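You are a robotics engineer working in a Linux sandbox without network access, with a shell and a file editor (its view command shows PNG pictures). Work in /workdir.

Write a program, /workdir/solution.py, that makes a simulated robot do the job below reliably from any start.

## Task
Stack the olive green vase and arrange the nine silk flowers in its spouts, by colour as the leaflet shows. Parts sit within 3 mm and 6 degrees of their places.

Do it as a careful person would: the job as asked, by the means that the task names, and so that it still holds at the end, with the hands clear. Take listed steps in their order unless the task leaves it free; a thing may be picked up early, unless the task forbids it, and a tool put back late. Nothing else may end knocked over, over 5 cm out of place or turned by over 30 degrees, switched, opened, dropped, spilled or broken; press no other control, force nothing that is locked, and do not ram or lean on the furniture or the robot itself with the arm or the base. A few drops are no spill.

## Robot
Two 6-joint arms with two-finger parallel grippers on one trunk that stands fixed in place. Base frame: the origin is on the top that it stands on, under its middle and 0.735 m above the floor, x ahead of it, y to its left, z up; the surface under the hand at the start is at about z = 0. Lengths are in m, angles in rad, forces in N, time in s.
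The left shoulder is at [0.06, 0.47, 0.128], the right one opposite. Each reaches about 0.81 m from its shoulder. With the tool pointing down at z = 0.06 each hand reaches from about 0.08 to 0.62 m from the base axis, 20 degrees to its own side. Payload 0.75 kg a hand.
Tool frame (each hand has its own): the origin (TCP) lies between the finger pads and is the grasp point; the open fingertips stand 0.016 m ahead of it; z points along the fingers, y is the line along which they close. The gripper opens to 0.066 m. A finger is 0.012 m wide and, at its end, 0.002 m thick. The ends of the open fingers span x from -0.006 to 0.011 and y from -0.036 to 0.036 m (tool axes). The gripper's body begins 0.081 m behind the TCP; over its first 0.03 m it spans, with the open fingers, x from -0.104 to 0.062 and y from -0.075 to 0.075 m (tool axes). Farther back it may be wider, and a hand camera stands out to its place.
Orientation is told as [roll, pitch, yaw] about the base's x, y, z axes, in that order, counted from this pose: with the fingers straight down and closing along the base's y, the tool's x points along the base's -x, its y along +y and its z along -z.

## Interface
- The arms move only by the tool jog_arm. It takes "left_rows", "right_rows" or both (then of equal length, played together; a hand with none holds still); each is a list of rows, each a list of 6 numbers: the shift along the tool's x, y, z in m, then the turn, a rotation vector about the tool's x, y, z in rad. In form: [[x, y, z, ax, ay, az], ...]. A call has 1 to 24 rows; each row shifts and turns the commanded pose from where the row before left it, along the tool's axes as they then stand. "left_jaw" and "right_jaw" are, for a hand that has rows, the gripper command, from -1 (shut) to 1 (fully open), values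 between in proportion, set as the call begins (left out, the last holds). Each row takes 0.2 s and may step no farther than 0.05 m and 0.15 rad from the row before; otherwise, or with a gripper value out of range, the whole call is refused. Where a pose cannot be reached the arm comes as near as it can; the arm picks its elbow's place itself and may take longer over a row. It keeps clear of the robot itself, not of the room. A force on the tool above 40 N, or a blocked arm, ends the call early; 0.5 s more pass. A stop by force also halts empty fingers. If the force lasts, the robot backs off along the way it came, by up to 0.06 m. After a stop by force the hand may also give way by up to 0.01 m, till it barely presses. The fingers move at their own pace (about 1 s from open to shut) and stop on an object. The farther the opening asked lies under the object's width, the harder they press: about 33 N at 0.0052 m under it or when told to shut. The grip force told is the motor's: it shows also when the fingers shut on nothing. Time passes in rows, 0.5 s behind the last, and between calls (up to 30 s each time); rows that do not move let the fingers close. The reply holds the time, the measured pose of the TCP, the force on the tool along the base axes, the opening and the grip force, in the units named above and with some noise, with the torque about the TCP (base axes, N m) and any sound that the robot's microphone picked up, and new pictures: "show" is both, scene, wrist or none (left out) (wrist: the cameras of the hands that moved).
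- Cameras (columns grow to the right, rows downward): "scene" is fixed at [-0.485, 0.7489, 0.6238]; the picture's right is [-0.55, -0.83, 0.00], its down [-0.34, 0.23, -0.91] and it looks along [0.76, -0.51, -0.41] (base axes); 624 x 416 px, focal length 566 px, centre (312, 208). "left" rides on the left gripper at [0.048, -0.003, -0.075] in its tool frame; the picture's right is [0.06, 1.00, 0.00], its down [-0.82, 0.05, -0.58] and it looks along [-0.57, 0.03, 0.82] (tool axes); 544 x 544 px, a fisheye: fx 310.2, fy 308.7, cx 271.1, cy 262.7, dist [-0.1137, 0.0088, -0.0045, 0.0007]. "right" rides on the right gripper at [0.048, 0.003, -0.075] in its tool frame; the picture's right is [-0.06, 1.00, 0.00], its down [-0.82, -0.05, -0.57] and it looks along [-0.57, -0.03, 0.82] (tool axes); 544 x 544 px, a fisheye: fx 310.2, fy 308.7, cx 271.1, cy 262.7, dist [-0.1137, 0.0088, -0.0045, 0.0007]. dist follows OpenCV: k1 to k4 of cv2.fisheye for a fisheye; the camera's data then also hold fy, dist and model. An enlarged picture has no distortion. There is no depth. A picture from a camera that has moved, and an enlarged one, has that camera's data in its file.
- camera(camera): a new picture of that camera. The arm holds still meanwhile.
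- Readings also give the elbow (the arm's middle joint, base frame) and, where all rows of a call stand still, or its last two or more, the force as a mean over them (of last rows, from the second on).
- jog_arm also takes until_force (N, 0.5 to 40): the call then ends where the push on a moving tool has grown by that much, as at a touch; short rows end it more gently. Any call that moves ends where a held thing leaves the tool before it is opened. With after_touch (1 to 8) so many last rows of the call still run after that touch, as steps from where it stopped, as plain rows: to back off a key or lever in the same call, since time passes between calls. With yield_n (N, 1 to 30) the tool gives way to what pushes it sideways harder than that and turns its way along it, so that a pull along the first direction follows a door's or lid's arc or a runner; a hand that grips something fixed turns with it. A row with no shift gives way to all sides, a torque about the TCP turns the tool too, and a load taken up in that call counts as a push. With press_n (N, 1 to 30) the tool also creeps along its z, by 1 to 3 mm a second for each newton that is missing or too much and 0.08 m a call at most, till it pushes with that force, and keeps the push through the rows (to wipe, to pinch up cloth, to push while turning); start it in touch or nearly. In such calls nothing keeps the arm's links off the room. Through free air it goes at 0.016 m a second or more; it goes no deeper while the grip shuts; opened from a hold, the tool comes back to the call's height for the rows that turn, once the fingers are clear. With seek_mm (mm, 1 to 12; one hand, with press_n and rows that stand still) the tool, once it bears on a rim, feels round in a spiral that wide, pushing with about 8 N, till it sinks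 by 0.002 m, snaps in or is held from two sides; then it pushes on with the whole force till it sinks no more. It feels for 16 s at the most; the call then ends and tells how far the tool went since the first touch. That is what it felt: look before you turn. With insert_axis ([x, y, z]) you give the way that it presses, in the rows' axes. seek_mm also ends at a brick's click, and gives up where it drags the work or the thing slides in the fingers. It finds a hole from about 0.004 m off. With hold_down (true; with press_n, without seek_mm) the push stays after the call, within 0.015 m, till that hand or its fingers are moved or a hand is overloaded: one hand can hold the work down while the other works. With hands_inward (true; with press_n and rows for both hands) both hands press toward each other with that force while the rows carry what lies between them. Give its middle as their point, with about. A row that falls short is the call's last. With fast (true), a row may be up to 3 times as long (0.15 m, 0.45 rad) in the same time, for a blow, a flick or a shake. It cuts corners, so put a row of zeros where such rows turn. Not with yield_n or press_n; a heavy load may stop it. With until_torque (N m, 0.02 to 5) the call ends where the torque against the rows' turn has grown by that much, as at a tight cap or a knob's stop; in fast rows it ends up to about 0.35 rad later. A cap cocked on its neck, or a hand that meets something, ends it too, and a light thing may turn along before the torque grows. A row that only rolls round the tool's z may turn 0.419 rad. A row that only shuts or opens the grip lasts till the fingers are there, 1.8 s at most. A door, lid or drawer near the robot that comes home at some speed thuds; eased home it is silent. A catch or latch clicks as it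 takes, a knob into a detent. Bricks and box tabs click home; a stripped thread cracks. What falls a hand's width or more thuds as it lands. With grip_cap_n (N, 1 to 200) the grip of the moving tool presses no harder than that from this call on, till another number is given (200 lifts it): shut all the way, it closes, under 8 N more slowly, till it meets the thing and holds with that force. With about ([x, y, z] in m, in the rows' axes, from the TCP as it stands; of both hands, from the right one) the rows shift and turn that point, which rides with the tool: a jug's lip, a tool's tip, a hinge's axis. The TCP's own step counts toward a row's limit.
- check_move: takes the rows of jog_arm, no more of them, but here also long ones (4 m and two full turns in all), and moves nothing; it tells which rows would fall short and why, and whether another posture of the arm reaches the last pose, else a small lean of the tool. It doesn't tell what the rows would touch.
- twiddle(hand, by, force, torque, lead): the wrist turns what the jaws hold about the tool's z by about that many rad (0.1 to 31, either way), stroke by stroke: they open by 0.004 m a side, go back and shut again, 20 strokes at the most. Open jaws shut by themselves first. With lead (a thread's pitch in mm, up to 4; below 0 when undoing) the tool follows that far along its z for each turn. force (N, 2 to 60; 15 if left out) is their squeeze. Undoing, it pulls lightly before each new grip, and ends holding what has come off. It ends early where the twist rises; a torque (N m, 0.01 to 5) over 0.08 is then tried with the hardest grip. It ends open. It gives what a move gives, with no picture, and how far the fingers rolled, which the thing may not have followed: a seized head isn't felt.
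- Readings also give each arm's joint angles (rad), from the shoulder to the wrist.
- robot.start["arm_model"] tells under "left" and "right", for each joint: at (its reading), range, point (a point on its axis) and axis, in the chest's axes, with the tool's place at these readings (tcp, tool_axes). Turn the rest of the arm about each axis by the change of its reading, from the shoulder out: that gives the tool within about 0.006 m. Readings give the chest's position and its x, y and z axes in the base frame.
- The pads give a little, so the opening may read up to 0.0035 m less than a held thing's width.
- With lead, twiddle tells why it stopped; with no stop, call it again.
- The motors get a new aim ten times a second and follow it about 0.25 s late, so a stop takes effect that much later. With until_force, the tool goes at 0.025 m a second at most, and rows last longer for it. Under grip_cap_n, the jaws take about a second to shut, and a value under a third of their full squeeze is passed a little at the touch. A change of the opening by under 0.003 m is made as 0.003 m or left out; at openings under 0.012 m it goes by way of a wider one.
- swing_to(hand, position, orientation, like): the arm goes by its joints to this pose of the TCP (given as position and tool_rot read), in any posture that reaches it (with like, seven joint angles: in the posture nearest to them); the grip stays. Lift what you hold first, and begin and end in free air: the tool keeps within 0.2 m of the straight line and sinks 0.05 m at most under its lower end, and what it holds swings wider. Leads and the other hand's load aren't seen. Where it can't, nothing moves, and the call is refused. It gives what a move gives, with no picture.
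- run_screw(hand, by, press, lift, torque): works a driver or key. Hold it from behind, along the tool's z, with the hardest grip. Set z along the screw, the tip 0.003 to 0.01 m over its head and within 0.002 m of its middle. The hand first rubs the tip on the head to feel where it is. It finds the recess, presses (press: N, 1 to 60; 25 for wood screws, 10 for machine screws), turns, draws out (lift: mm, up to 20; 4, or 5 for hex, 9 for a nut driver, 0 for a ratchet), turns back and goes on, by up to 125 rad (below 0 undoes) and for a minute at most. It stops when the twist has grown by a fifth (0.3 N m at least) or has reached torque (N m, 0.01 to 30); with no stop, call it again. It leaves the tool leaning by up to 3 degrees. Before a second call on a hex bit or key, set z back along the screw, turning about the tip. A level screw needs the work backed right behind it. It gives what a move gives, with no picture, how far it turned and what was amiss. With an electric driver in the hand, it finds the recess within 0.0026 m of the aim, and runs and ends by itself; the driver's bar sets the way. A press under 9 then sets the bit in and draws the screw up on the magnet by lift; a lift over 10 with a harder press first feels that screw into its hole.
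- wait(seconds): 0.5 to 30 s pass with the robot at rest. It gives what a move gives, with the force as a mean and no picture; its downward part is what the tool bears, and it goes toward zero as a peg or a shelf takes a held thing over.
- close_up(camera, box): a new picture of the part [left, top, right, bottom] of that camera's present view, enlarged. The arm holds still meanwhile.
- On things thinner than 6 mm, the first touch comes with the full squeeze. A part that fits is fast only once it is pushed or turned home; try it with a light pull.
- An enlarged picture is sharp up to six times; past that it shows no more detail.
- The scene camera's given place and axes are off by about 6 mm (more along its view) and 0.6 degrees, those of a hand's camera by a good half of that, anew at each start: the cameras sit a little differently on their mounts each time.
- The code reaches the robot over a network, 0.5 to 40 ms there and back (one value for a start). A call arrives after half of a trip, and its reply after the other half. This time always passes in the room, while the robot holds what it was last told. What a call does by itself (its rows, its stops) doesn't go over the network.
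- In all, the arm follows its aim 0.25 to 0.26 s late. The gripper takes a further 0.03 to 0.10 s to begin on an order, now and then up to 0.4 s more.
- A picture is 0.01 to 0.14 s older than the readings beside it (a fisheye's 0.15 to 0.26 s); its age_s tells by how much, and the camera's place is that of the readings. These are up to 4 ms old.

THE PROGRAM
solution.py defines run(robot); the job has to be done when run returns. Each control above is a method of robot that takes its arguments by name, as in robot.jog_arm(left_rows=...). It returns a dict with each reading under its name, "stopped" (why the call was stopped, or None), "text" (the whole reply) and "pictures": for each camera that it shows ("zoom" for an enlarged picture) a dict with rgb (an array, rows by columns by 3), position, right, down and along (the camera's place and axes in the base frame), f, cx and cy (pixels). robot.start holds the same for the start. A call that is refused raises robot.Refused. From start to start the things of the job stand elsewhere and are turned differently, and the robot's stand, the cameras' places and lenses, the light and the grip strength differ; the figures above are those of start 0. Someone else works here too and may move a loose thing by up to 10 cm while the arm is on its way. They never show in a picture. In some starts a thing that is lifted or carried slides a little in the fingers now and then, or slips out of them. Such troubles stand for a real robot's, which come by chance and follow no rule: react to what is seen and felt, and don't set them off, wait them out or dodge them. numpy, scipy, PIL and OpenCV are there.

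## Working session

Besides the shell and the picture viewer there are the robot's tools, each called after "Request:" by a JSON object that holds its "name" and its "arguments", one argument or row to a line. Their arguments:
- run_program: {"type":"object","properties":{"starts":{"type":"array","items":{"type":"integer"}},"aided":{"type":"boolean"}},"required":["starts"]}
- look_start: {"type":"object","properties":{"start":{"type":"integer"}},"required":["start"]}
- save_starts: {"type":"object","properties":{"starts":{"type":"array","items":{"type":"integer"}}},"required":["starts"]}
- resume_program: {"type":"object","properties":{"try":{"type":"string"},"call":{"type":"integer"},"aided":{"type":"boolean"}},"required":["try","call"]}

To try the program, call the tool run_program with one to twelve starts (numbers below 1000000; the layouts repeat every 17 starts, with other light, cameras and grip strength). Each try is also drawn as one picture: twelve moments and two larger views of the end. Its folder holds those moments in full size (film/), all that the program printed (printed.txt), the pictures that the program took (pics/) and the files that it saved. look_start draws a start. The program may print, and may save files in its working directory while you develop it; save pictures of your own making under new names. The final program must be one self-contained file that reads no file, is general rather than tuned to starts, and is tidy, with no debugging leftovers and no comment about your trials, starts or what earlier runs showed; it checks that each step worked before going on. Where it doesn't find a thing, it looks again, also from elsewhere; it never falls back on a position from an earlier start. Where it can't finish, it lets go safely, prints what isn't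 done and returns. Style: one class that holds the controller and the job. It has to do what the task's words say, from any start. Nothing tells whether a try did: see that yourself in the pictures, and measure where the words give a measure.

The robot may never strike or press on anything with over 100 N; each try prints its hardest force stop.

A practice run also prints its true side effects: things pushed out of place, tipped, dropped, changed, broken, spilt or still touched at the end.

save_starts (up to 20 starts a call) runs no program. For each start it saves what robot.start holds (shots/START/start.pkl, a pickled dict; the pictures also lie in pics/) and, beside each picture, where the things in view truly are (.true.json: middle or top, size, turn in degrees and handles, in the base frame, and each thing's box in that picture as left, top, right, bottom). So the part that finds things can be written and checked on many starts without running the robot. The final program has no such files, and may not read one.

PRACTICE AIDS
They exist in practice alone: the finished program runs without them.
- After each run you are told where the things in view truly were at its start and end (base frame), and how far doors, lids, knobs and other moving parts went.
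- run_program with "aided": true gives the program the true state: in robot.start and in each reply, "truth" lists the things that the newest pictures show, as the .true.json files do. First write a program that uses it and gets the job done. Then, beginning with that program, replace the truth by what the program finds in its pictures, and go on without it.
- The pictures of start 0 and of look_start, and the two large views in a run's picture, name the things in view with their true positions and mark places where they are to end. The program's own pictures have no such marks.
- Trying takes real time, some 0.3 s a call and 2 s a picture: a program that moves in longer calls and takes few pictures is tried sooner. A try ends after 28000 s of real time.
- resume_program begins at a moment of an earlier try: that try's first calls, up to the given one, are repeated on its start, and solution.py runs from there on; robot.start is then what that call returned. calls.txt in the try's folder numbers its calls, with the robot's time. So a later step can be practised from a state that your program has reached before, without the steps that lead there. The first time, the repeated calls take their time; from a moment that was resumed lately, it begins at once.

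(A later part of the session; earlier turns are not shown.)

```bash
cd /workdir && sed -n 1,520p solution.py
```

```text
"""Stack the spouted vase and arrange the nine silk flowers in it, as the leaflet shows.

The parts are found by fitting their outlines to pictures from the hands' cameras. The arms'
readings are too coarse for the fits, so every grasp and every insertion is steered by such
pictures, and each step is checked before the next one begins. Poses are 4 x 4 matrices; a
part's own frame has its origin at its foot and its z along its axis.
"""
import itertools
from types import SimpleNamespace as Record

import cv2
import numpy as np
from scipy.linalg import block_diag
from scipy.optimize import least_squares, linear_sum_assignment
from scipy.spatial.transform import Rotation

MM = 1e-3
DEG = np.pi / 180
UP = np.array([0.0, 0.0, 1.0])


# ---------------------------------------------------------------- rigid motions

def unit(v):
    v = np.asarray(v, float)
    return v / (np.linalg.norm(v, axis=-1, keepdims=True) + 1e-15)


def length(v):
    return np.linalg.norm(v, axis=-1)


def turn(vector):
    """The rotation matrix of a rotation vector."""
    return cv2.Rodrigues(np.asarray(vector, float))[0]


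def turn_vector(matrix):
    return Rotation.from_matrix(matrix).as_rotvec()


def pose(position=(0, 0, 0), axes=np.eye(3)):
    out = np.eye(4)
    out[:3, :3], out[:3, 3] = axes, position
    return out


def inverse(frame):
    return pose(-frame[:3, :3].T @ frame[:3, 3], frame[:3, :3].T)


def carry(frame, points):
    """Points given in a frame, told in that frame's parent."""
    return np.asarray(points, float) @ frame[:3, :3].T + frame[:3, 3]


def axes_along(z, x_hint):
    z = unit(z)
    x = unit(np.asarray(x_hint, float) - z * np.dot(x_hint, z))
    return np.stack([x, np.cross(z, x), z], axis=1)


def nudge(frame, twist):
    """A frame shifted and turned along its own axes."""
    return frame @ pose(twist[:3], turn(twist[3:]))


def twist_between(start, end):
    step = inverse(start) @ end
    return np.r_[step[:3, 3], turn_vector(step[:3, :3])]


def shifted(frame, shift):
    return pose(frame[:3, 3] + shift, frame[:3, :3])


def lifted(frame, distance):
    """A frame moved along its own z."""
    return frame @ pose(UP * distance)


def spun(frame, degrees):
    """A frame turned about its own z."""
    return frame @ pose(axes=turn(UP * degrees * DEG))


# ---------------------------------------------------------------- shapes of the parts

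def lathe(profile, sides=20):
    """The rings of a round convex body from (height, radius) pairs in mm."""
    angle = np.arange(sides) * 2 * np.pi / sides
    return np.array([np.c_[r * np.cos(angle), r * np.sin(angle), np.full(sides, z)]
                     for z, r in profile]) * MM


def block(half, low, high, round_by=0.0):
    """The rings of a square block with rounded edges, in mm."""
    signs = np.array([[1, 1], [-1, 1], [-1, -1], [1, -1]], float)
    if not round_by:
        return np.array([np.c_[signs * half, np.full(4, z)] for z in (low, high)]) * MM
    angle = (np.arange(4)[:, None] * 90 + np.array([0, 30, 60, 90])).ravel() * DEG
    corners = np.repeat(signs, 4, axis=0) * (half - round_by)
    rings = []
    for lift in np.array([-80, -55, -28, -0.01, 0.01, 28, 55, 80]) * DEG:
        z = (high - round_by if lift > 0 else low + round_by) + round_by * np.sin(lift)
        reach = round_by * np.cos(lift) * np.c_[np.cos(angle), np.sin(angle)]
        rings.append(np.c_[corners + reach, np.full(16, z)])
    return np.array(rings) * MM


def shape(pieces, spacing=5.0):
    """A shape from convex (rings, kind) pieces; its outline is looked for every so many pixels.

    Kinds: 'green' and 'plain' bodies show outlines and creases, 'smooth' green ones only
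    outlines along their length, 'open' ones go on past their first ring and a green 'stem'
    past its last, 'mute' ones only hide what is behind them; 'mouth' and 'hole' are outlines
    drawn on a face, green or dark inside.
    """
    points, edges, faces, normals, offsets, firsts, kinds, balls = [], [], [], [], [], [], [], []
    point_count = face_count = 0
    for rings, kind in pieces:
        m, n = rings.shape[:2]
        after = np.roll(rings, -1, axis=1)
        walls = np.cross(after[1:] - rings[:-1], rings[1:] - after[:-1]).reshape(-1, 3)
        caps = [np.cross(rings[k], after[k]).sum(0) * sign for k, sign in ((0, -1), (-1, 1))]
        facing = unit(np.vstack([walls, caps]))
        corners = rings.reshape(-1, 3)
        i, j = np.divmod(np.arange(m * n), n)
        below = np.where(i == 0, len(walls), (i - 1) * n + j)
        above = np.where(i == m - 1, len(walls) + 1, i * n + j)
        around = np.c_[i * n + j, i * n + (j + 1) % n, below, above]
        along = np.c_[i * n + j, (i + 1) * n + j, i * n + (j - 1) % n, i * n + j][:-n]
        chosen = {'mute': around[:0], 'smooth': along, 'mouth': around[-n:],
                  'hole': around[-n:], 'open': np.vstack([around[n:], along]),
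                  'stem': np.vstack([around[:-n], along])}.get(kind, np.vstack([around, along]))
        points.append(corners)
        edges.append(chosen[:, :2] + point_count)
        faces.append(chosen[:, 2:] + face_count)
        kinds += [kind] * len(chosen)
        normals.append(facing)
        offsets.append((facing @ corners.T).max(1))
        firsts.append(face_count)
        balls.append(np.r_[corners.mean(0), length(corners - corners.mean(0)).max()])
        point_count, face_count = point_count + len(corners), face_count + len(facing)
    return Record(points=np.vstack(points), edges=np.vstack(edges), faces=np.vstack(faces),
                  kinds=np.array(kinds), normals=np.vstack(normals), offsets=np.hstack(offsets),
                  firsts=np.r_[firsts, face_count], balls=np.array(balls), spacing=spacing)


def crosses(body, eye, ends):
    """For each end, whether the straight way to it from the eye passes through the body."""
    hit = np.zeros(len(ends), bool)
    way = ends - eye
    span = (way * way).sum(1) + 1e-12
    for k, ball in enumerate(body.balls):
        nearest = np.clip(way @ (ball[:3] - eye) / span, 0, 1)
        near = np.flatnonzero(~hit & (length(eye + nearest[:, None] * way - ball[:3]) < ball[3]))
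        if len(near):
            part = slice(body.firsts[k], body.firsts[k + 1])
            rate = way[near] @ body.normals[part].T
            at = (body.offsets[part] - body.normals[part] @ eye) / np.where(rate == 0, 1e-15, rate)
            enter = np.where(rate < 0, at, 0).max(1)
            leave = np.where(rate >= 0, at, 1).min(1)
            hit[near] = np.maximum(enter, 0) < np.minimum(leave, 1)
    return hit


def spout_frames(reach, height, lean):
    """The four mouths of a part, with z pointing out of each; mm and degrees."""
    outs = [turn(UP * (45 + 90 * k) * DEG)[:, 0] for k in range(4)]
    return [pose((out * reach + UP * height) * MM,
                 axes_along(out * np.sin(lean * DEG) + UP * np.cos(lean * DEG), out))
            for out in outs]


def spout(mouth, size):
    pieces = [([(-size, 8.0), (-10, 6.8)], 'smooth'), ([(-10, 6.8), (-1.2, 8.6)], 'smooth'),
              ([(-1.2, 9.3), (-0.1, 9.3)], 'mute'), ([(-0.1, 7.35), (0, 7.35)], 'mouth')]
    return [(carry(mouth, lathe(profile)), kind) for profile, kind in pieces]


def placed(frame, pieces):
    return [(carry(frame, rings), kind) for rings, kind in pieces]


def beads(start, end, radius, count):
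    """A row of balls (x, y, z, radius) that stands in for a thing when clearance is checked."""
    return np.c_[np.linspace(start, end, count), np.full(count, radius)] * MM


def spout_beads(mouths):
    return np.vstack([beads(m[:3, 3] / MM - 2 * m[:3, 2], m[:3, 3] / MM - 42 * m[:3, 2], 10, 5)
                      for m in mouths])


def part(pieces, balls, holder=None, **facts):
    """A kind of thing; 'standing' is its shape as it is laid out, in its holder if it has one.

    The facts are
    middle, width, patch: the height and radius of its bulk, and the radius of its green core;
    depth, play: how far it goes into its slot, and how far off it may be over the mouth;
    around: how much of the vase around that mouth is looked at;
    grasps, spins: the tool's poses on it, and the turns about its axis that leave it the same;
    thickness, opening: its width in the fingers, and theirs before they shut;
    approach, lift: how far the hand comes in straight, and how far it then lifts;
    lying, low_grasps, spare_grasps: its pose when it has fallen over, and the grasps for that.
    """
    return Record(pieces=pieces, shape=shape(pieces), balls=np.vstack(balls), holder=holder,
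                  standing=shape(pieces + (holder.pieces if holder else [])), **facts)


def balls_at(frame, kind):
    return np.c_[carry(frame, kind.balls[:, :3]), kind.balls[:, 3]]


def grasp_pose(height, lean):
    """The tool's pose in a part's frame, the pads on its axis and the camera on its foot's side."""
    axes = axes_along([np.sin(lean * DEG), 0, -np.cos(lean * DEG)], -UP)
    return pose(UP * height * MM - axes @ PAD, axes)


def spare_grasps(*heights):
    """Any ways to grasp a fallen part, for moving it to where it can be taken properly."""
    return [spun(grasp_pose(height, lean), flip)
            for height in heights for lean in (70, 90, 110, 125) for flip in (0, 180)]


def lying_pose(foot, tilt, middle):
    """A part on its side: its foot's height, its axis' rise and the point of it over the origin."""
    axis = np.array([np.cos(tilt * DEG), 0, np.sin(tilt * DEG)])
    return pose(np.array([-middle * axis[0], 0, foot]) * MM, axes_along(axis, -UP))


def fingers(opening, whole=False):
    """Both fingers in the tool's frame: their ends, or the whole of them."""
    root = (-56, -26.6, 22.7, 7.2, 36.8) if whole else (-20, -13.8, 16.05, 3.57, 18.5)
    pieces = []
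    for side in (1, -1):
        rings = np.array([[[x1, y1, z], [x0, y1, z], [x0, y0, z], [x1, y0, z]]
                          for z, x0, x1, y0, y1 in (root, (16, -1.0, 9.4, -0.09, 0.2))]) * MM
        rings[..., 1] = side * (rings[..., 1] + opening / 2)
        pieces.append((rings[:, ::side], 'open'))
    return shape(pieces)


def hand_beads(opening):
    """Balls that cover the fingers, the rail, both camera brackets and the wrist."""
    half = opening / MM / 2
    rows = [beads((0, -62, -92), (0, 62, -92), 27, 6), beads((54, 0, -88), (54, 0, -88), 20, 1),
            beads((-90, 0, -112), (-50, 0, -122), 29, 2), beads((0, 0, -125), (0, 0, -205), 38, 3)]
    for side in (1, -1):
        for z, x0, x1, y, radius, count in ((12, 3.5, 3.5, 1.5, 5.5, 1), (3, -1, 7, 4, 5.5, 2),
                                            (-8, -4, 8, 7, 7, 2), (-22, -7, 9, 11, 10, 2),
                                            (-40, -13, 14, 15, 14, 2), (-60, -14, 16, 17, 17, 2)):
            y = side * (half + y)
            rows.append(beads((x0, y, z), (x1, y, z), radius, count))
    return np.vstack(rows)


BOARD_TOP = 10 * MM
HEAD_HEIGHT = 105 * MM
STEM_SAG = 4 * DEG                  # how far a stem leans over in a slanted spout
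PAD = np.array([3.5, 0, 8]) * MM    # the middle between the fingers' ends, in the tool's frame
BASE_MOUTHS = spout_frames(79.5, 93.5, 36.0)
TIER_MOUTHS = spout_frames(44.65, 90.9, 24.3)
NECK_MOUTH = pose(UP * 74 * MM)
BASE_SOCKET = pose(UP * 71.7 * MM)
TIER_SOCKET = pose(UP * 71.5 * MM)

FLOWER_HOLDER = part([(block(12.8, 0, 30), 'plain')], [beads((0, 0, 8), (0, 0, 19), 18, 2)])
NECK_HOLDER = part([(block(18.85, 0, 16), 'plain')], [beads((0, 0, 0), (0, 0, 0), 26, 1)])
BASE = part([(block(53.85, 0, 14, 3.2), 'green'), (block(44.95, 13.8, 55.25, 5), 'green'),
             (block(46.1, 24.75, 26.55, 0.85), 'plain'), (block(25.55, 53, 71.7), 'green'),
             (block(17.25, 71.7, 71.75), 'hole')] + sum((spout(m, 55) for m in BASE_MOUTHS), []),
            [beads((x, -33, z), (x, 33, z), 25, 3) for x in (-33, 0, 33) for z in (10, 38)]
            + [beads((0, 0, 45), (0, 0, 45), 36, 1), spout_beads(BASE_MOUTHS)],
            name='vase base', middle=50 * MM, width=70 * MM, patch=45 * MM)
TIER = part([(block(16.6, 0, 15), 'green'), (block(25.45, 14, 51.65, 3.25), 'green'),
             (block(25.95, 22.4, 24.2, 0.85), 'plain'),
             (lathe([(50, 15.5), (71.5, 15.5)], 28), 'green'),
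             (lathe([(71.5, 10.4), (71.55, 10.4)], 28), 'hole')]
            + sum((spout(m, 50) for m in TIER_MOUTHS), []),
            [beads((x, -12, z), (x, 12, z), 18, 2) for x in (-12, 12) for z in (17, 40)]
            + [beads((0, 0, 60), (0, 0, 60), 18, 1), spout_beads(TIER_MOUTHS)],
            name='vase tier', middle=50 * MM, width=35 * MM, patch=28 * MM,
            depth=14 * MM, play=0.8 * MM, around=85 * MM,
            grasps=[grasp_pose(63, lean) for lean in (6, 10)], spins=range(0, 360, 90),
            thickness=31 * MM, opening=42 * MM, approach=55 * MM, lift=30 * MM, lying=None)
NECK = part([(lathe([(15.1, 16.27), (27.8, 16.27), (38.6, 7.6)], 28), 'green'),
             (lathe([(0, 9.6), (15.3, 9.6)], 28), 'green')] + spout(NECK_MOUTH, 42),
            [beads((0, 0, 10), (0, 0, 23), 17, 2), spout_beads([NECK_MOUTH])], NECK_HOLDER,
            name='vase neck', middle=35 * MM, width=18 * MM, patch=11.5 * MM,
            depth=15.1 * MM, play=0.8 * MM, around=55 * MM,
            grasps=[grasp_pose(58, lean) for lean in (8, 14)], spins=range(0, 360, 15),
            thickness=14 * MM, opening=40 * MM, approach=45 * MM, lift=35 * MM,
            lying=lying_pose(17.5, -4, 28), spare_grasps=spare_grasps(55, 8),
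            low_grasps=[grasp_pose(50, lean) for lean in (58, 70, 80)])
FLOWER = part([(lathe([(0, 1.6), (3, 2.88), (70, 2.88)]), 'stem'),
               (lathe([(70, 2.88), (77, 5.8)]), 'smooth'),
               (lathe([(78, 5), (88, 10), (100, 8)], 8), 'green'),
               (lathe([(77, 5.9), (92, 15), (104, 22), (113, 17)], 12), 'mute')],
              [beads((0, 0, 3), (0, 0, 78), 5, 9), beads((0, 0, 103), (0, 0, 103), 23, 1)],
              FLOWER_HOLDER, name='flower', middle=60 * MM, width=13 * MM,
              depth=35 * MM, play=1.8 * MM, around=45 * MM,
              grasps=[grasp_pose(62, 58)], spins=range(0, 360, 10),
              thickness=5.5 * MM, opening=28 * MM, approach=45 * MM, lift=48 * MM,
              lying=lying_pose(2.7, 10, 50), spare_grasps=spare_grasps(62, 45),
              low_grasps=[grasp_pose(62, 58)])
STEM = shape([(lathe([(0, 1.6), (3, 2.88), (50, 2.88)]), 'stem')], spacing=2.0)
# The robot's own trunk.
STAND = np.vstack([beads((0, 0, 25), (0, 0, 25), 62, 1), beads((0, 0, 80), (-200, 0, 600), 45, 12)])


# ---------------------------------------------------------------- arm kinematics

def chain_of(start, name):
    """An arm's axes, joint places and tool pose with all six joints at zero."""
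    model = start['arm_model'][name]
    real = [k for k, (low, high) in enumerate(model['range']) if high > low]
    chest = pose(start['chest position'], np.array(start['chest axes']).T)
    tool = pose(model['tcp'], Rotation.from_matrix(np.array(model['tool_axes']).T).as_matrix())
    chain = Record(real=real, limits=np.array(model['range'])[real], tool=chest @ tool,
                   axes=unit(np.array(model['axis'])[real] @ chest[:3, :3].T),
                   points=carry(chest, np.array(model['point'])[real]))
    links = link_frames(chain, -np.array(model['at'])[real])
    chain.axes = np.einsum('kij,kj->ki', links[:, :3, :3], chain.axes)
    chain.points = np.array([carry(link, point) for link, point in zip(links, chain.points)])
    chain.tool = links[5] @ chain.tool
    return chain


def link_frames(chain, angles):
    """How each link is moved from its zero place; angles may be a stack of postures."""
    angles = np.asarray(angles, float)
    out = np.zeros(angles.shape + (4, 4))
    spin = Rotation.from_rotvec((angles[..., None] * chain.axes).reshape(-1, 3)).as_matrix()
    out[..., :3, :3] = spin.reshape(angles.shape + (3, 3))
    out[..., :3, 3] = chain.points - np.einsum('...kij,kj->...ki', out[..., :3, :3], chain.points)
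    out[..., 3, 3] = 1
    for k in range(1, 6):
        out[..., k, :, :] = out[..., k - 1, :, :] @ out[..., k, :, :]
    return out


def tool_at(chain, angles):
    return link_frames(chain, angles)[..., 5, :, :] @ chain.tool


def jacobian(chain, angles, point):
    """Rates of a point that rides with the tool, and of the tool's turn, in base axes."""
    links = link_frames(chain, angles)
    axes = np.einsum('kij,kj->ki', links[:, :3, :3], chain.axes)
    places = np.einsum('kij,kj->ki', links[:, :3, :3], chain.points) + links[:, :3, 3]
    return np.vstack([np.cross(axes, point - places).T, axes.T])


def angle_about(axis, start, end):
    start, end = start - axis * (axis @ start), end - axis * (axis @ end)
    return np.arctan2(axis @ np.cross(start, end), start @ end)


def wrapped(angle):
    return (angle + np.pi) % (2 * np.pi) - np.pi


def solve_arm(chain, tool):
    """The elbow-up posture with a bent-down wrist that gives a tool pose, or None."""
    shoulder, elbow, wrist = chain.points[[1, 2, 4]]
    axes = chain.axes
    move = tool @ inverse(chain.tool)
    target = carry(move, wrist) - shoulder
    upper, fore = elbow - shoulder, wrist - elbow
    cosine = (target @ target - upper @ upper - fore @ fore) / (2 * length(upper) * length(fore))
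    if abs(cosine) > 1:
        return None
    bent = wrapped(np.arccos(cosine) - angle_about(axes[2], upper, fore))
    swing = angle_about(axes[0], np.cross(axes[1], UP), target)
    lean = angle_about(axes[1], upper + turn(axes[2] * bent) @ fore,
                       turn(-axes[0] * swing) @ target)
    rest = (turn(axes[0] * swing) @ turn(axes[1] * lean) @ turn(axes[2] * bent)).T @ move[:3, :3]
    last = rest @ axes[5]
    roll = angle_about(axes[3], np.cross(axes[4], axes[3]), last)
    pitch = angle_about(axes[4], axes[5], turn(-axes[3] * roll) @ last)
    rest = (turn(axes[3] * roll) @ turn(axes[4] * pitch)).T @ rest
    return np.array([swing, lean, bent, roll, pitch, angle_about(axes[5], axes[4], rest @ axes[4])])


# ---------------------------------------------------------------- pictures

def lens_of(picture):
    return Record(f=np.array([picture['f'], picture.get('fy', picture['f'])], float),
                  centre=np.array([picture['cx'], picture['cy']], float) - 0.5,
                  dist=picture['dist'] if picture.get('model') == 'fisheye' else None,
                  size=np.array(picture['rgb'].shape[1::-1]))


def camera_of(picture):
    axes = np.stack([picture['right'], picture['down'], picture['along']], axis=1)
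    return pose(picture['position'], Rotation.from_matrix(axes).as_matrix())


def bend(lens, angle):
    return angle * np.polyval(np.r_[lens.dist[::-1], 1], angle ** 2)


def project(lens, points):
    """Pixels of points that are given in the camera's frame."""
    points = np.asarray(points, float)
    if lens.dist is None:
        scale = 1 / np.maximum(points[..., 2], 1e-4)
    else:
        radius = length(points[..., :2]) + 1e-12
        scale = bend(lens, np.minimum(np.arctan2(radius, points[..., 2]), 1.5)) / radius
    return lens.centre + lens.f * points[..., :2] * scale[..., None]


def in_picture(lens, pixels, margin=3):
    inside = ((pixels > margin) & (pixels < lens.size - 1 - margin)).all(-1)
    if lens.dist is not None:
        inside &= length(pixels - lens.centre) < 0.94 * lens.f[0] - margin
    return inside


def pick(image, pixels):
    """An image's values at an (n, m, 2) array of pixels."""
    pixels = pixels.astype(np.float32)
    return cv2.remap(image, pixels[..., 0], pixels[..., 1], cv2.INTER_LINEAR,
                     borderMode=cv2.BORDER_REPLICATE)


def view_of(picture):
    """A picture made ready for edge finding: layers of brightness and of greenness."""
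    soft = np.log(cv2.GaussianBlur(picture['rgb'].astype(np.float32), (0, 0), 0.8) + 8)
    green = soft @ np.float32([-1.0, 1.35, -0.35])
    bright = np.sqrt(np.exp(soft) @ np.float32([0.35, 0.45, 0.2])) / 5
    return Record(lens=lens_of(picture), camera=camera_of(picture), soft=soft,
                  layers=np.dstack([bright, green]))


def outline(lens, body, frame, screens=()):
    """Points on the edges of a body that the camera can see.

    frame is the body's pose in the camera's frame; screens are (shape, pose) pairs of
    other things that may hide it.
    """
    eye = inverse(frame)[:3, 3]
    a, b = body.points[body.edges[:, 0]], body.points[body.edges[:, 1]]
    sides = body.normals[body.faces]
    front = np.einsum('ijk,ik->ij', sides, unit(eye - a))
    drawn = np.isin(body.kinds, ('mouth', 'hole'))
    contour = (front[:, 0] > 0) != (front[:, 1] > 0)
    crease = (front.min(1) > 0) & ((sides[:, 0] * sides[:, 1]).sum(1) < 0.5)
    index = np.flatnonzero(np.where(drawn, front[:, 1] > 0.3, contour | crease))
    span = length(project(lens, carry(frame, a[index])) - project(lens, carry(frame, b[index])))
    count = np.floor(np.minimum(span, 900) / body.spacing + index * 0.618 % 1).astype(int)
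    share = (np.arange(count.sum()) - np.repeat(count.cumsum() - count, count) + 0.5)
    share /= np.repeat(count, count)
    index = np.repeat(index, count)
    points = a[index] + share[:, None] * (b - a)[index]
    tangent = unit((b - a)[index])
    outward = unit(np.cross(tangent, points - eye))
    lean = np.where(drawn[index, None], sides[index, 0], sides[index].sum(1))
    outward *= np.sign((outward * lean).sum(1))[:, None]
    seen = carry(frame, points)
    keep = (seen[:, 2] > 0.01) & in_picture(lens, project(lens, seen))
    keep &= ~crosses(body, eye, points + 0.25 * MM * unit(sides[index].sum(1)))
    behind = eye + 3 * (points + 0.7 * MM * outward - eye)
    free = contour[index] & ~crosses(body, eye, behind)
    for screen, place in screens:
        into = inverse(place) @ frame
        keep &= ~crosses(screen, carry(into, eye), carry(into, points + 0.25 * MM * outward))
        free &= ~crosses(screen, carry(into, eye), carry(into, behind))
    kinds = body.kinds[index]
    green = (free & np.isin(kinds, ('green', 'smooth', 'stem'))) | (kinds == 'mouth')
    return Record(points=points[keep], tangent=tangent[keep], outward=outward[keep],
                  green=green[keep])


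def on_picture(lens, edge, frame):
    """Pixels and outward pixel normals of outline points."""
    pixels = project(lens, carry(frame, edge.points))
    along = unit(project(lens, carry(frame, edge.points + 1e-4 * edge.tangent)) - pixels)
    away = project(lens, carry(frame, edge.points + 1e-4 * edge.outward)) - pixels
    normal = along[:, ::-1] * [1, -1]
    return pixels, normal * np.sign((normal * away).sum(1))[:, None]


def edge_strength(slope, green):
    """How much outward slopes of the two layers look like edges, or like those of green things."""
    bright, colour = np.abs(slope[..., 0]), -slope[..., 1]
    falling = np.maximum(colour, 0)
    return np.where(green, falling + np.minimum(0.5 * bright, 2 * falling),
                    np.hypot(bright, 0.4 * colour))


def find_edges(view, pixels, normal, green, reach):
    """How far out along each normal the picture's edge lies, and how clear it is."""
    steps = np.arange(-int(reach) - 2, int(reach) + 3, dtype=float)
    line = pixels[:, None] + steps[:, None] * normal[:, None]
    side = normal[:, None, ::-1] * [1.5, -1.5]
    profile = sum(pick(view.layers, line + k * side) for k in (-1, 0, 1)) / 3
    strength = edge_strength((profile[:, 2:] - profile[:, :-2]) / 2, green[:, None])
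    middle = strength[:, 1:-1]
    peak = (middle >= strength[:, :-2]) & (middle > strength[:, 2:])
    worth = peak * middle / (middle + 0.04) * np.exp(-0.5 * (steps[2:-2] / (0.7 * reach)) ** 2)
    best = worth.argmax(1)
    left, top, right = (strength[np.arange(len(best)), best + k] for k in range(3))
    fine = 0.5 * (left - right) / np.minimum(left - 2 * top + right, -1e-9)
    clear = (worth.max(1) > 0) * top ** 2 / (top ** 2 + 0.025 ** 2)
    return steps[best + 2] + np.clip(fine, -0.5, 0.5), clear


def best_shift(view, pixels, normal, green, reach, step=2):
    """The shift in pixels at which an outline lies best on the picture's edges, and its score."""
    if not hasattr(view, 'slopes'):
        soft = cv2.GaussianBlur(view.layers, (0, 0), 1.3)
        view.slopes = np.dstack([cv2.Sobel(soft, -1, 1, 0), cv2.Sobel(soft, -1, 0, 1)]) / 8
    grid = np.arange(-(int(reach) // step), int(reach) // step + 1) * step
    shifts = np.stack(np.meshgrid(grid, grid), axis=-1).reshape(-1, 2)
    few = slice(None, None, max(1, len(pixels) // 150))
```

Request:
{"name": "run_program", "arguments": {
  "starts": [76,77,78,79,80,81,82,83,84,85,86,87]
}}

```text
start 76: the program ran to its end; ended at 792 s after 576 calls; force stops 0; side effects: none; picture: runs/040_start76/film.png
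truly, at the start (base frame, m): vase tier middle [0.186, 0.137, 0.057], turned -78.0 degrees; vase neck middle [0.254, -0.206, 0.047], turned -78.0 degrees; silk marigold middle [0.344, 0.309, 0.067], turned -78.0 degrees; silk marigold middle [0.362, -0.229, 0.067], turned -78.0 degrees; silk marigold middle [0.292, -0.336, 0.067], turned -78.0 degrees; silk marigold middle [0.281, 0.198, 0.067], turned -78.0 degrees; silk daisy middle [0.458, -0.301, 0.067], turned -78.0 degrees; silk daisy middle [0.158, 0.269, 0.067], turned -78.0 degrees; silk daisy middle [0.251, 0.289, 0.067], turned -78.0 degrees; silk daisy middle [0.458, -0.205, 0.067], turned -78.0 degrees; silk marigold middle [0.373, 0.218, 0.067], turned -78.0 degrees; spouted vase middle [0.252, -0.028, 0.059], turned -78.0 degrees; flower kit board middle [0.335, -0.01, 0.02], turned -78.0 degrees; leaflet middle [0.567, 0.457, 0.133], turned -86.0 degrees
truly, at the end (base frame, m): vase tier middle [0.253, -0.027, 0.115], turned -78.0 degrees; vase neck middle [0.253, -0.027, 0.161], turned -33.0 degrees; silk marigold middle [0.255, -0.029, 0.221], turned -107.0 degrees; silk marigold middle [0.2, -0.108, 0.12], turned -60.0 degrees; silk marigold middle [0.333, -0.078, 0.121], turned -120.0 degrees; silk marigold middle [0.304, 0.053, 0.12], turned -164.0 degrees; silk daisy middle [0.3, -0.058, 0.179], turned -92.0 degrees; silk daisy middle [0.283, 0.021, 0.179], turned 164.0 degrees; silk daisy middle [0.205, 0.004, 0.179], turned -95.0 degrees; silk daisy middle [0.222, -0.074, 0.179], turned -174.0 degrees; silk marigold middle [0.172, 0.025, 0.12], turned -120.0 degrees; spouted vase middle [0.252, -0.027, 0.059], turned -78.0 degrees; leaflet middle [0.567, 0.457, 0.133], turned -86.0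 degrees; colour fan deck middle [0.25, -0.625, 0.009], turned -4.0 degrees; flower kit board middle [0.335, -0.01, 0.02], turned -78.0 degrees
Setback: the flower may have shifted in the fingers
The vase is stacked and the nine flowers are arranged.

start 77: the program ran to its end; ended at 750 s after 576 calls; force stops 0; side effects: none; picture: runs/040_start77/film.png
truly, at the start (base frame, m): vase tier middle [0.186, 0.137, 0.057], turned -78.0 degrees; vase neck middle [0.254, -0.206, 0.047], turned -78.0 degrees; silk marigold middle [0.344, 0.309, 0.067], turned -78.0 degrees; silk marigold middle [0.362, -0.229, 0.067], turned -78.0 degrees; silk marigold middle [0.292, -0.336, 0.067], turned -78.0 degrees; silk marigold middle [0.281, 0.198, 0.067], turned -78.0 degrees; silk daisy middle [0.458, -0.301, 0.067], turned -78.0 degrees; silk daisy middle [0.158, 0.269, 0.067], turned -78.0 degrees; silk daisy middle [0.251, 0.289, 0.067], turned -78.0 degrees; silk daisy middle [0.458, -0.205, 0.067], turned -78.0 degrees; silk marigold middle [0.373, 0.218, 0.067], turned -78.0 degrees; spouted vase middle [0.252, -0.028, 0.059], turned -78.0 degrees; flower kit board middle [0.335, -0.01, 0.02], turned -78.0 degrees; leaflet middle [0.54, 0.512, 0.133], turned -75.0 degrees
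truly, at the end (base frame, m): vase tier middle [0.253, -0.027, 0.115], turned -79.0 degrees; vase neck middle [0.252, -0.027, 0.161], turned -34.0 degrees; silk marigold middle [0.255, -0.025, 0.221], turned -110.0 degrees; silk marigold middle [0.2, -0.108, 0.12], turned -59.0 degrees; silk marigold middle [0.333, -0.079, 0.121], turned -124.0 degrees; silk marigold middle [0.304, 0.053, 0.12], turned -166.0 degrees; silk daisy middle [0.3, -0.059, 0.179], turned -93.0 degrees; silk daisy middle [0.284, 0.02, 0.179], turned -63.0 degrees; silk daisy middle [0.205, 0.004, 0.179], turned -93.0 degrees; silk daisy middle [0.221, -0.074, 0.179], turned -177.0 degrees; silk marigold middle [0.172, 0.025, 0.12], turned -74.0 degrees; spouted vase middle [0.252, -0.028, 0.059], turned -78.0 degrees; leaflet middle [0.54, 0.512, 0.133], turned -75.0 degrees; colour fan deck middle [0.25, -0.625, 0.009], turned -4.0 degrees; flower kit board middle [0.335, -0.01, 0.02], turned -78.0 degrees
The vase is stacked and the nine flowers are arranged.

start 78: the program ran to its end; ended at 782 s after 579 calls; force stops 0; side effects: none; picture: runs/040_start78/film.png
truly, at the start (base frame, m): vase tier middle [0.186, 0.137, 0.057], turned -78.0 degrees; vase neck middle [0.254, -0.206, 0.047], turned -78.0 degrees; silk marigold middle [0.344, 0.309, 0.067], turned -78.0 degrees; silk marigold middle [0.362, -0.229, 0.067], turned -78.0 degrees; silk marigold middle [0.292, -0.336, 0.067], turned -78.0 degrees; silk marigold middle [0.281, 0.198, 0.067], turned -78.0 degrees; silk daisy middle [0.458, -0.301, 0.067], turned -78.0 degrees; silk daisy middle [0.158, 0.269, 0.067], turned -78.0 degrees; silk daisy middle [0.251, 0.289, 0.067], turned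 -78.0 degrees; silk daisy middle [0.458, -0.205, 0.067], turned -78.0 degrees; silk marigold middle [0.373, 0.218, 0.067], turned -78.0 degrees; spouted vase middle [0.252, -0.028, 0.059], turned -78.0 degrees; flower kit board middle [0.335, -0.01, 0.02], turned -78.0 degrees; leaflet middle [0.599, 0.39, 0.133], turned -91.0 degrees
truly, at the end (base frame, m): vase tier middle [0.253, -0.027, 0.115], turned -78.0 degrees; vase neck middle [0.252, -0.027, 0.161], turned -34.0 degrees; silk marigold middle [0.251, -0.029, 0.221], turned -110.0 degrees; silk marigold middle [0.2, -0.108, 0.12], turned -60.0 degrees; silk marigold middle [0.333, -0.078, 0.121], turned -124.0 degrees; silk marigold middle [0.304, 0.053, 0.12], turned -164.0 degrees; silk daisy middle [0.3, -0.058, 0.179], turned -108.0 degrees; silk daisy middle [0.284, 0.02, 0.179], turned -58.0 degrees; silk daisy middle [0.205, 0.004, 0.179], turned -107.0 degrees; silk daisy middle [0.221, -0.075, 0.179], turned 177.0 degrees; silk marigold middle [0.172, 0.024, 0.12], turned -114.0 degrees; spouted vase middle [0.252, -0.028, 0.059], turned -78.0 degrees; colour fan deck middle [0.25, -0.625, 0.009], turned -4.0 degrees; leaflet middle [0.599, 0.39, 0.133], turned -91.0 degrees; flower kit board middle [0.335, -0.01, 0.02], turned -78.0 degrees
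Setback: the vase tier is not where it was
Setback: the flower may have shifted in the fingers
The vase is stacked and the nine flowers are arranged.

start 79: the program ran to its end; ended at 752 s after 568 calls; force stops 0; side effects: none; picture: runs/040_start79/film.png
truly, at the start (base frame, m): vase tier middle [0.186, 0.137, 0.057], turned -78.0 degrees; vase neck middle [0.254, -0.206, 0.047], turned -78.0 degrees; silk marigold middle [0.344, 0.309, 0.067], turned -78.0 degrees; silk marigold middle [0.362, -0.229, 0.067], turned -78.0 degrees; silk marigold middle [0.292, -0.336, 0.067], turned -78.0 degrees; silk marigold middle [0.281, 0.198, 0.067], turned -78.0 degrees; silk daisy middle [0.458, -0.301, 0.067], turned -78.0 degrees; silk daisy middle [0.158, 0.269, 0.067], turned -78.0 degrees; silk daisy middle [0.251, 0.289, 0.067], turned -78.0 degrees; silk daisy middle [0.458, -0.205, 0.067], turned -78.0 degrees; silk marigold middle [0.373, 0.218, 0.067], turned -78.0 degrees; spouted vase middle [0.252, -0.028, 0.059], turned -78.0 degrees; flower kit board middle [0.335, -0.01, 0.02], turned -78.0 degrees; leaflet middle [0.593, 0.443, 0.133], turned -94.0 degrees
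truly, at the end (base frame, m): vase tier middle [0.252, -0.027, 0.115], turned -79.0 degrees; vase neck middle [0.253, -0.027, 0.161], turned -34.0 degrees; silk marigold middle [0.25, -0.025, 0.221], turned -111.0 degrees; silk marigold middle [0.2, -0.108, 0.121], turned -54.0 degrees; silk marigold middle [0.333, -0.079, 0.121], turned -126.0 degrees; silk marigold middle [0.305, 0.052, 0.121], turned -165.0 degrees; silk daisy middle [0.299, -0.059, 0.179], turned -105.0 degrees; silk daisy middle [0.284, 0.02, 0.179], turned -66.0 degrees; silk daisy middle [0.205, 0.005, 0.179], turned -94.0 degrees; silk daisy middle [0.221, -0.074, 0.179], turned -177.0 degrees; silk marigold middle [0.172, 0.024, 0.12], turned -74.0 degrees; spouted vase middle [0.252, -0.027, 0.059], turned -78.0 degrees; colour fan deck middle [0.25, -0.625, 0.009], turned -4.0 degrees; leaflet middle [0.593, 0.443, 0.133], turned -94.0 degrees
The vase is stacked and the nine flowers are arranged.

start 80: the program ran to its end; ended at 822 s after 593 calls; force stops 0; side effects: none; picture: runs/040_start80/film.png
truly, at the start (base frame, m): vase tier middle [0.186, 0.137, 0.057], turned -78.0 degrees; vase neck middle [0.254, -0.206, 0.047], turned -78.0 degrees; silk marigold middle [0.344, 0.309, 0.067], turned -78.0 degrees; silk marigold middle [0.362, -0.229, 0.067], turned -78.0 degrees; silk marigold middle [0.292, -0.336, 0.067], turned -78.0 degrees; silk marigold middle [0.281, 0.198, 0.067], turned -78.0 degrees; silk daisy middle [0.458, -0.301, 0.067], turned -78.0 degrees; silk daisy middle [0.158, 0.269, 0.067], turned -78.0 degrees; silk daisy middle [0.251, 0.289, 0.067], turned -78.0 degrees; silk daisy middle [0.458, -0.205, 0.067], turned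 -78.0 degrees; silk marigold middle [0.373, 0.218, 0.067], turned -78.0 degrees; spouted vase middle [0.252, -0.028, 0.059], turned -78.0 degrees; flower kit board middle [0.335, -0.01, 0.02], turned -78.0 degrees; leaflet middle [0.545, 0.496, 0.133], turned -75.0 degrees
truly, at the end (base frame, m): vase tier middle [0.252, -0.027, 0.115], turned -79.0 degrees; vase neck middle [0.252, -0.027, 0.161], turned -34.0 degrees; silk marigold middle [0.253, -0.024, 0.221], turned -47.0 degrees; silk marigold middle [0.2, -0.108, 0.12], turned -60.0 degrees; silk marigold middle [0.333, -0.079, 0.121], turned -124.0 degrees; silk marigold middle [0.305, 0.053, 0.121], turned -173.0 degrees; silk daisy middle [0.299, -0.059, 0.179], turned -108.0 degrees; silk daisy middle [0.284, 0.02, 0.179], turned -65.0 degrees; silk daisy middle [0.205, 0.005, 0.179], turned -94.0 degrees; silk daisy middle [0.221, -0.074, 0.179], turned -176.0 degrees; silk marigold middle [0.172, 0.025, 0.12], turned -67.0 degrees; leaflet middle [0.545, 0.496, 0.133], turned -75.0 degrees; spouted vase middle [0.252, -0.027, 0.059], turned -78.0 degrees; colour fan deck middle [0.25, -0.625, 0.009], turned -4.0 degrees; flower kit board middle [0.335, -0.01, 0.02], turned -78.0 degrees
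Setback: the flower may have shifted in the fingers
The vase is stacked and the nine flowers are arranged.

start 81: the program ran to its end; ended at 787 s after 594 calls; force stops 0; side effects: none; picture: runs/040_start81/film.png
truly, at the start (base frame, m): vase tier middle [0.186, 0.137, 0.057], turned -78.0 degrees; vase neck middle [0.254, -0.206, 0.047], turned -78.0 degrees; silk marigold middle [0.344, 0.309, 0.067], turned -78.0 degrees; silk marigold middle [0.362, -0.229, 0.067], turned -78.0 degrees; silk marigold middle [0.292, -0.336, 0.067], turned -78.0 degrees; silk marigold middle [0.281, 0.198, 0.067], turned -78.0 degrees; silk daisy middle [0.458, -0.301, 0.067], turned -78.0 degrees; silk daisy middle [0.158, 0.269, 0.067], turned -78.0 degrees; silk daisy middle [0.251, 0.289, 0.067], turned -78.0 degrees; silk daisy middle [0.458, -0.205, 0.067], turned -78.0 degrees; silk marigold middle [0.373, 0.218, 0.067], turned -78.0 degrees; spouted vase middle [0.252, -0.028, 0.059], turned -78.0 degrees; flower kit board middle [0.335, -0.01, 0.02], turned -78.0 degrees; leaflet middle [0.564, 0.457, 0.133], turned -84.0 degrees
truly, at the end (base frame, m): vase tier middle [0.253, -0.028, 0.115], turned -80.0 degrees; vase neck middle [0.253, -0.027, 0.161], turned -33.0 degrees; silk marigold middle [0.254, -0.024, 0.221], turned -112.0 degrees; silk marigold middle [0.2, -0.108, 0.12], turned -59.0 degrees; silk marigold middle [0.333, -0.081, 0.121], turned -126.0 degrees; silk marigold middle [0.306, 0.052, 0.12], turned -165.0 degrees; silk daisy middle [0.3, -0.06, 0.179], turned -107.0 degrees; silk daisy middle [0.286, 0.019, 0.179], turned -64.0 degrees; silk daisy middle [0.207, 0.005, 0.179], turned -110.0 degrees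; silk daisy middle [0.221, -0.074, 0.179], turned -176.0 degrees; silk marigold middle [0.174, 0.026, 0.121], turned -119.0 degrees; leaflet middle [0.564, 0.457, 0.133], turned -84.0 degrees; spouted vase middle [0.253, -0.028, 0.059], turned -79.0 degrees; colour fan deck middle [0.25, -0.625, 0.009], turned -4.0 degrees; flower kit board middle [0.335, -0.01, 0.02], turned -78.0 degrees
Setback: the flower may have shifted in the fingers
The vase is stacked and the nine flowers are arranged.

start 82: the program ran to its end; ended at 757 s after 572 calls; force stops 0; side effects: none; picture: runs/040_start82/film.png
truly, at the start (base frame, m): vase tier middle [0.186, 0.137, 0.057], turned -78.0 degrees; vase neck middle [0.254, -0.206, 0.047], turned -78.0 degrees; silk marigold middle [0.344, 0.309, 0.067], turned -78.0 degrees; silk marigold middle [0.362, -0.229, 0.067], turned -78.0 degrees; silk marigold middle [0.292, -0.336, 0.067], turned -78.0 degrees; silk marigold middle [0.281, 0.198, 0.067], turned -78.0 degrees; silk daisy middle [0.458, -0.301, 0.067], turned -78.0 degrees; silk daisy middle [0.158, 0.269, 0.067], turned -78.0 degrees; silk daisy middle [0.251, 0.289, 0.067], turned -78.0 degrees; silk daisy middle [0.458, -0.205, 0.067], turned -78.0 degrees; silk marigold middle [0.373, 0.218, 0.067], turned -78.0 degrees; spouted vase middle [0.252, -0.028, 0.059], turned -78.0 degrees; flower kit board middle [0.335, -0.01, 0.02], turned -78.0 degrees; leaflet middle [0.594, 0.407, 0.133], turned -92.0 degrees
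truly, at the end (base frame, m): vase tier middle [0.252, -0.027, 0.115], turned -80.0 degrees; vase neck middle [0.252, -0.027, 0.161], turned -35.0 degrees; silk marigold middle [0.254, -0.025, 0.221], turned -110.0 degrees; silk marigold middle [0.2, -0.108, 0.12], turned -61.0 degrees; silk marigold middle [0.332, -0.08, 0.121], turned -125.0 degrees; silk marigold middle [0.305, 0.052, 0.121], turned -151.0 degrees; silk daisy middle [0.299, -0.06, 0.179], turned -115.0 degrees; silk daisy middle [0.285, 0.019, 0.179], turned -54.0 degrees; silk daisy middle [0.206, 0.005, 0.179], turned -109.0 degrees; silk daisy middle [0.221, -0.074, 0.179], turned -177.0 degrees; silk marigold middle [0.172, 0.025, 0.12], turned -130.0 degrees; spouted vase middle [0.252, -0.028, 0.059], turned -78.0 degrees; colour fan deck middle [0.25, -0.625, 0.009], turned -4.0 degrees; leaflet middle [0.594, 0.407, 0.133], turned -92.0 degrees
The vase is stacked and the nine flowers are arranged.

start 83: the program ran to its end; ended at 742 s after 565 calls; force stops 0; side effects: none; picture: runs/040_start83/film.png
truly, at the start (base frame, m): vase tier middle [0.186, 0.137, 0.057], turned -78.0 degrees; vase neck middle [0.254, -0.206, 0.047], turned -78.0 degrees; silk marigold middle [0.344, 0.309, 0.067], turned -78.0 degrees; silk marigold middle [0.362, -0.229, 0.067], turned -78.0 degrees; silk marigold middle [0.292, -0.336, 0.067], turned -78.0 degrees; silk marigold middle [0.281, 0.198, 0.067], turned -78.0 degrees; silk daisy middle [0.458, -0.301, 0.067], turned -78.0 degrees; silk daisy middle [0.158, 0.269, 0.067], turned -78.0 degrees; silk daisy middle [0.251, 0.289, 0.067], turned -78.0 degrees; silk daisy middle [0.458, -0.205, 0.067], turned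 -78.0 degrees; silk marigold middle [0.373, 0.218, 0.067], turned -78.0 degrees; spouted vase middle [0.252, -0.028, 0.059], turned -78.0 degrees; flower kit board middle [0.335, -0.01, 0.02], turned -78.0 degrees; leaflet middle [0.572, 0.449, 0.133], turned -86.0 degrees
truly, at the end (base frame, m): vase tier middle [0.253, -0.027, 0.115], turned -78.0 degrees; vase neck middle [0.253, -0.026, 0.161], turned -34.0 degrees; silk marigold middle [0.252, -0.024, 0.221], turned -108.0 degrees; silk marigold middle [0.2, -0.108, 0.12], turned -56.0 degrees; silk marigold middle [0.332, -0.08, 0.121], turned -125.0 degrees; silk marigold middle [0.305, 0.053, 0.12], turned -166.0 degrees; silk daisy middle [0.3, -0.058, 0.179], turned -108.0 degrees; silk daisy middle [0.284, 0.021, 0.179], turned -64.0 degrees; silk daisy middle [0.205, 0.004, 0.179], turned -93.0 degrees; silk daisy middle [0.221, -0.074, 0.179], turned -173.0 degrees; silk marigold middle [0.172, 0.025, 0.12], turned -74.0 degrees; spouted vase middle [0.252, -0.028, 0.059], turned -78.0 degrees; leaflet middle [0.572, 0.449, 0.133], turned -86.0 degrees; colour fan deck middle [0.25, -0.625, 0.009], turned -4.0 degrees; flower kit board middle [0.335, -0.01, 0.02], turned -78.0 degrees
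The vase is stacked and the nine flowers are arranged.

start 84: the program ran to its end; ended at 769 s after 574 calls; force stops 0; side effects: none; picture: runs/040_start84/film.png
truly, at the start (base frame, m): vase tier middle [0.186, 0.137, 0.057], turned -78.0 degrees; vase neck middle [0.254, -0.206, 0.047], turned -78.0 degrees; silk marigold middle [0.344, 0.309, 0.067], turned -78.0 degrees; silk marigold middle [0.362, -0.229, 0.067], turned -78.0 degrees; silk marigold middle [0.292, -0.336, 0.067], turned -78.0 degrees; silk marigold middle [0.281, 0.198, 0.067], turned -78.0 degrees; silk daisy middle [0.458, -0.301, 0.067], turned -78.0 degrees; silk daisy middle [0.158, 0.269, 0.067], turned -78.0 degrees; silk daisy middle [0.251, 0.289, 0.067], turned -78.0 degrees; silk daisy middle [0.458, -0.205, 0.067], turned -78.0 degrees; silk marigold middle [0.373, 0.218, 0.067], turned -78.0 degrees; spouted vase middle [0.252, -0.028, 0.059], turned -78.0 degrees; flower kit board middle [0.335, -0.01, 0.02], turned -78.0 degrees; leaflet middle [0.566, 0.477, 0.133], turned -85.0 degrees
truly, at the end (base frame, m): vase tier middle [0.253, -0.027, 0.115], turned -78.0 degrees; vase neck middle [0.253, -0.027, 0.161], turned -33.0 degrees; silk marigold middle [0.252, -0.029, 0.221], turned -108.0 degrees; silk marigold middle [0.2, -0.108, 0.12], turned -54.0 degrees; silk marigold middle [0.333, -0.079, 0.121], turned -119.0 degrees; silk marigold middle [0.305, 0.053, 0.121], turned -174.0 degrees; silk daisy middle [0.301, -0.058, 0.179], turned -92.0 degrees; silk daisy middle [0.284, 0.02, 0.179], turned 157.0 degrees; silk daisy middle [0.205, 0.003, 0.179], turned -93.0 degrees; silk daisy middle [0.222, -0.075, 0.179], turned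 -177.0 degrees; silk marigold middle [0.172, 0.025, 0.12], turned -74.0 degrees; spouted vase middle [0.252, -0.027, 0.059], turned -78.0 degrees; leaflet middle [0.566, 0.477, 0.133], turned -85.0 degrees; colour fan deck middle [0.25, -0.625, 0.009], turned -4.0 degrees; flower kit board middle [0.335, -0.01, 0.02], turned -78.0 degrees
The vase is stacked and the nine flowers are arranged.

start 85: the program ran to its end; ended at 792 s after 581 calls; force stops 0; side effects: none; picture: runs/040_start85/film.png
truly, at the start (base frame, m): vase tier middle [0.186, 0.137, 0.057], turned -78.0 degrees; vase neck middle [0.254, -0.206, 0.047], turned -78.0 degrees; silk marigold middle [0.344, 0.309, 0.067], turned -78.0 degrees; silk marigold middle [0.362, -0.229, 0.067], turned -78.0 degrees; silk marigold middle [0.292, -0.336, 0.067], turned -78.0 degrees; silk marigold middle [0.281, 0.198, 0.067], turned -78.0 degrees; silk daisy middle [0.458, -0.301, 0.067], turned -78.0 degrees; silk daisy middle [0.158, 0.269, 0.067], turned -78.0 degrees; silk daisy middle [0.251, 0.289, 0.067], turned -78.0 degrees; silk daisy middle [0.458, -0.205, 0.067], turned -78.0 degrees; silk marigold middle [0.373, 0.218, 0.067], turned -78.0 degrees; spouted vase middle [0.252, -0.028, 0.059], turned -78.0 degrees; flower kit board middle [0.335, -0.01, 0.02], turned -78.0 degrees; leaflet middle [0.552, 0.488, 0.133], turned -85.0 degrees
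truly, at the end (base frame, m): vase tier middle [0.253, -0.027, 0.115], turned -78.0 degrees; vase neck middle [0.253, -0.027, 0.161], turned -32.0 degrees; silk marigold middle [0.252, -0.03, 0.221], turned -111.0 degrees; silk marigold middle [0.2, -0.108, 0.12], turned -58.0 degrees; silk marigold middle [0.333, -0.08, 0.121], turned -120.0 degrees; silk marigold middle [0.305, 0.052, 0.12], turned -165.0 degrees; silk daisy middle [0.3, -0.058, 0.179], turned -111.0 degrees; silk daisy middle [0.284, 0.02, 0.179], turned -63.0 degrees; silk daisy middle [0.205, 0.004, 0.179], turned -93.0 degrees; silk daisy middle [0.222, -0.074, 0.179], turned -175.0 degrees; silk marigold middle [0.172, 0.025, 0.121], turned -121.0 degrees; spouted vase middle [0.252, -0.028, 0.059], turned -78.0 degrees; leaflet middle [0.552, 0.488, 0.133], turned -85.0 degrees; colour fan deck middle [0.25, -0.625, 0.009], turned -4.0 degrees; flower kit board middle [0.335, -0.01, 0.02], turned -78.0 degrees
Setback: the flower may have shifted in the fingers
The vase is stacked and the nine flowers are arranged.

start 86: the program ran to its end; ended at 785 s after 568 calls; force stops 0; side effects: none; picture: runs/040_start86/film.png
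truly, at the start (base frame, m): vase tier middle [0.186, 0.137, 0.057], turned -78.0 degrees; vase neck middle [0.254, -0.206, 0.047], turned -78.0 degrees; silk marigold middle [0.344, 0.309, 0.067], turned -78.0 degrees; silk marigold middle [0.362, -0.229, 0.067], turned -78.0 degrees; silk marigold middle [0.292, -0.336, 0.067], turned -78.0 degrees; silk marigold middle [0.281, 0.198, 0.067], turned -78.0 degrees; silk daisy middle [0.458, -0.301, 0.067], turned -78.0 degrees; silk daisy middle [0.158, 0.269, 0.067], turned -78.0 degrees; silk daisy middle [0.251, 0.289, 0.067], turned -78.0 degrees; silk daisy middle [0.458, -0.205, 0.067], turned -78.0 degrees; silk marigold middle [0.373, 0.218, 0.067], turned -78.0 degrees; spouted vase middle [0.252, -0.028, 0.059], turned -78.0 degrees; flower kit board middle [0.335, -0.01, 0.02], turned -78.0 degrees; leaflet middle [0.589, 0.444, 0.133], turned -87.0 degrees
truly, at the end (base frame, m): vase tier middle [0.253, -0.027, 0.115], turned -78.0 degrees; vase neck middle [0.253, -0.027, 0.161], turned -33.0 degrees; silk marigold middle [0.25, -0.026, 0.221], turned -110.0 degrees; silk marigold middle [0.2, -0.108, 0.121], turned -51.0 degrees; silk marigold middle [0.333, -0.079, 0.121], turned -121.0 degrees; silk marigold middle [0.305, 0.053, 0.12], turned -164.0 degrees; silk daisy middle [0.3, -0.058, 0.179], turned -107.0 degrees; silk daisy middle [0.284, 0.021, 0.179], turned -64.0 degrees; silk daisy middle [0.205, 0.004, 0.179], turned -93.0 degrees; silk daisy middle [0.222, -0.075, 0.179], turned -177.0 degrees; silk marigold middle [0.172, 0.025, 0.12], turned -128.0 degrees; spouted vase middle [0.252, -0.028, 0.059], turned -78.0 degrees; colour fan deck middle [0.25, -0.625, 0.009], turned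 -4.0 degrees; leaflet middle [0.589, 0.444, 0.133], turned -87.0 degrees; flower kit board middle [0.335, -0.01, 0.02], turned -78.0 degrees
Setback: the flower may have shifted in the fingers
The vase is stacked and the nine flowers are arranged.

start 87: the program ran to its end; ended at 751 s after 572 calls; force stops 0; side effects: none; picture: runs/040_start87/film.png
truly, at the start (base frame, m): vase tier middle [0.186, 0.137, 0.057], turned -78.0 degrees; vase neck middle [0.254, -0.206, 0.047], turned -78.0 degrees; silk marigold middle [0.344, 0.309, 0.067], turned -78.0 degrees; silk marigold middle [0.362, -0.229, 0.067], turned -78.0 degrees; silk marigold middle [0.292, -0.336, 0.067], turned -78.0 degrees; silk marigold middle [0.281, 0.198, 0.067], turned -78.0 degrees; silk daisy middle [0.458, -0.301, 0.067], turned -78.0 degrees; silk daisy middle [0.158, 0.269, 0.067], turned -78.0 degrees; silk daisy middle [0.251, 0.289, 0.067], turned -78.0 degrees; silk daisy middle [0.458, -0.205, 0.067], turned -78.0 degrees; silk marigold middle [0.373, 0.218, 0.067], turned -78.0 degrees; spouted vase middle [0.252, -0.028, 0.059], turned -78.0 degrees; flower kit board middle [0.335, -0.01, 0.02], turned -78.0 degrees
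truly, at the end (base frame, m): vase tier middle [0.253, -0.027, 0.115], turned -78.0 degrees; vase neck middle [0.253, -0.027, 0.161], turned -32.0 degrees; silk marigold middle [0.255, -0.029, 0.221], turned -110.0 degrees; silk marigold middle [0.2, -0.108, 0.12], turned -56.0 degrees; silk marigold middle [0.333, -0.078, 0.121], turned -121.0 degrees; silk marigold middle [0.304, 0.053, 0.12], turned -164.0 degrees; silk daisy middle [0.3, -0.058, 0.179], turned -103.0 degrees; silk daisy middle [0.284, 0.02, 0.179], turned -63.0 degrees; silk daisy middle [0.205, 0.004, 0.179], turned -93.0 degrees; silk daisy middle [0.222, -0.075, 0.179], turned -173.0 degrees; silk marigold middle [0.172, 0.025, 0.12], turned -127.0 degrees; spouted vase middle [0.252, -0.028, 0.059], turned -78.0 degrees; colour fan deck middle [0.25, -0.625, 0.009], turned -4.0 degrees; leaflet middle [0.587, 0.489, 0.133], turned -95.0 degrees; flower kit board middle [0.335, -0.01, 0.02], turned -78.0 degrees
Setback: the flower may have shifted in the fingers
The vase is stacked and the nine flowers are arranged.
```

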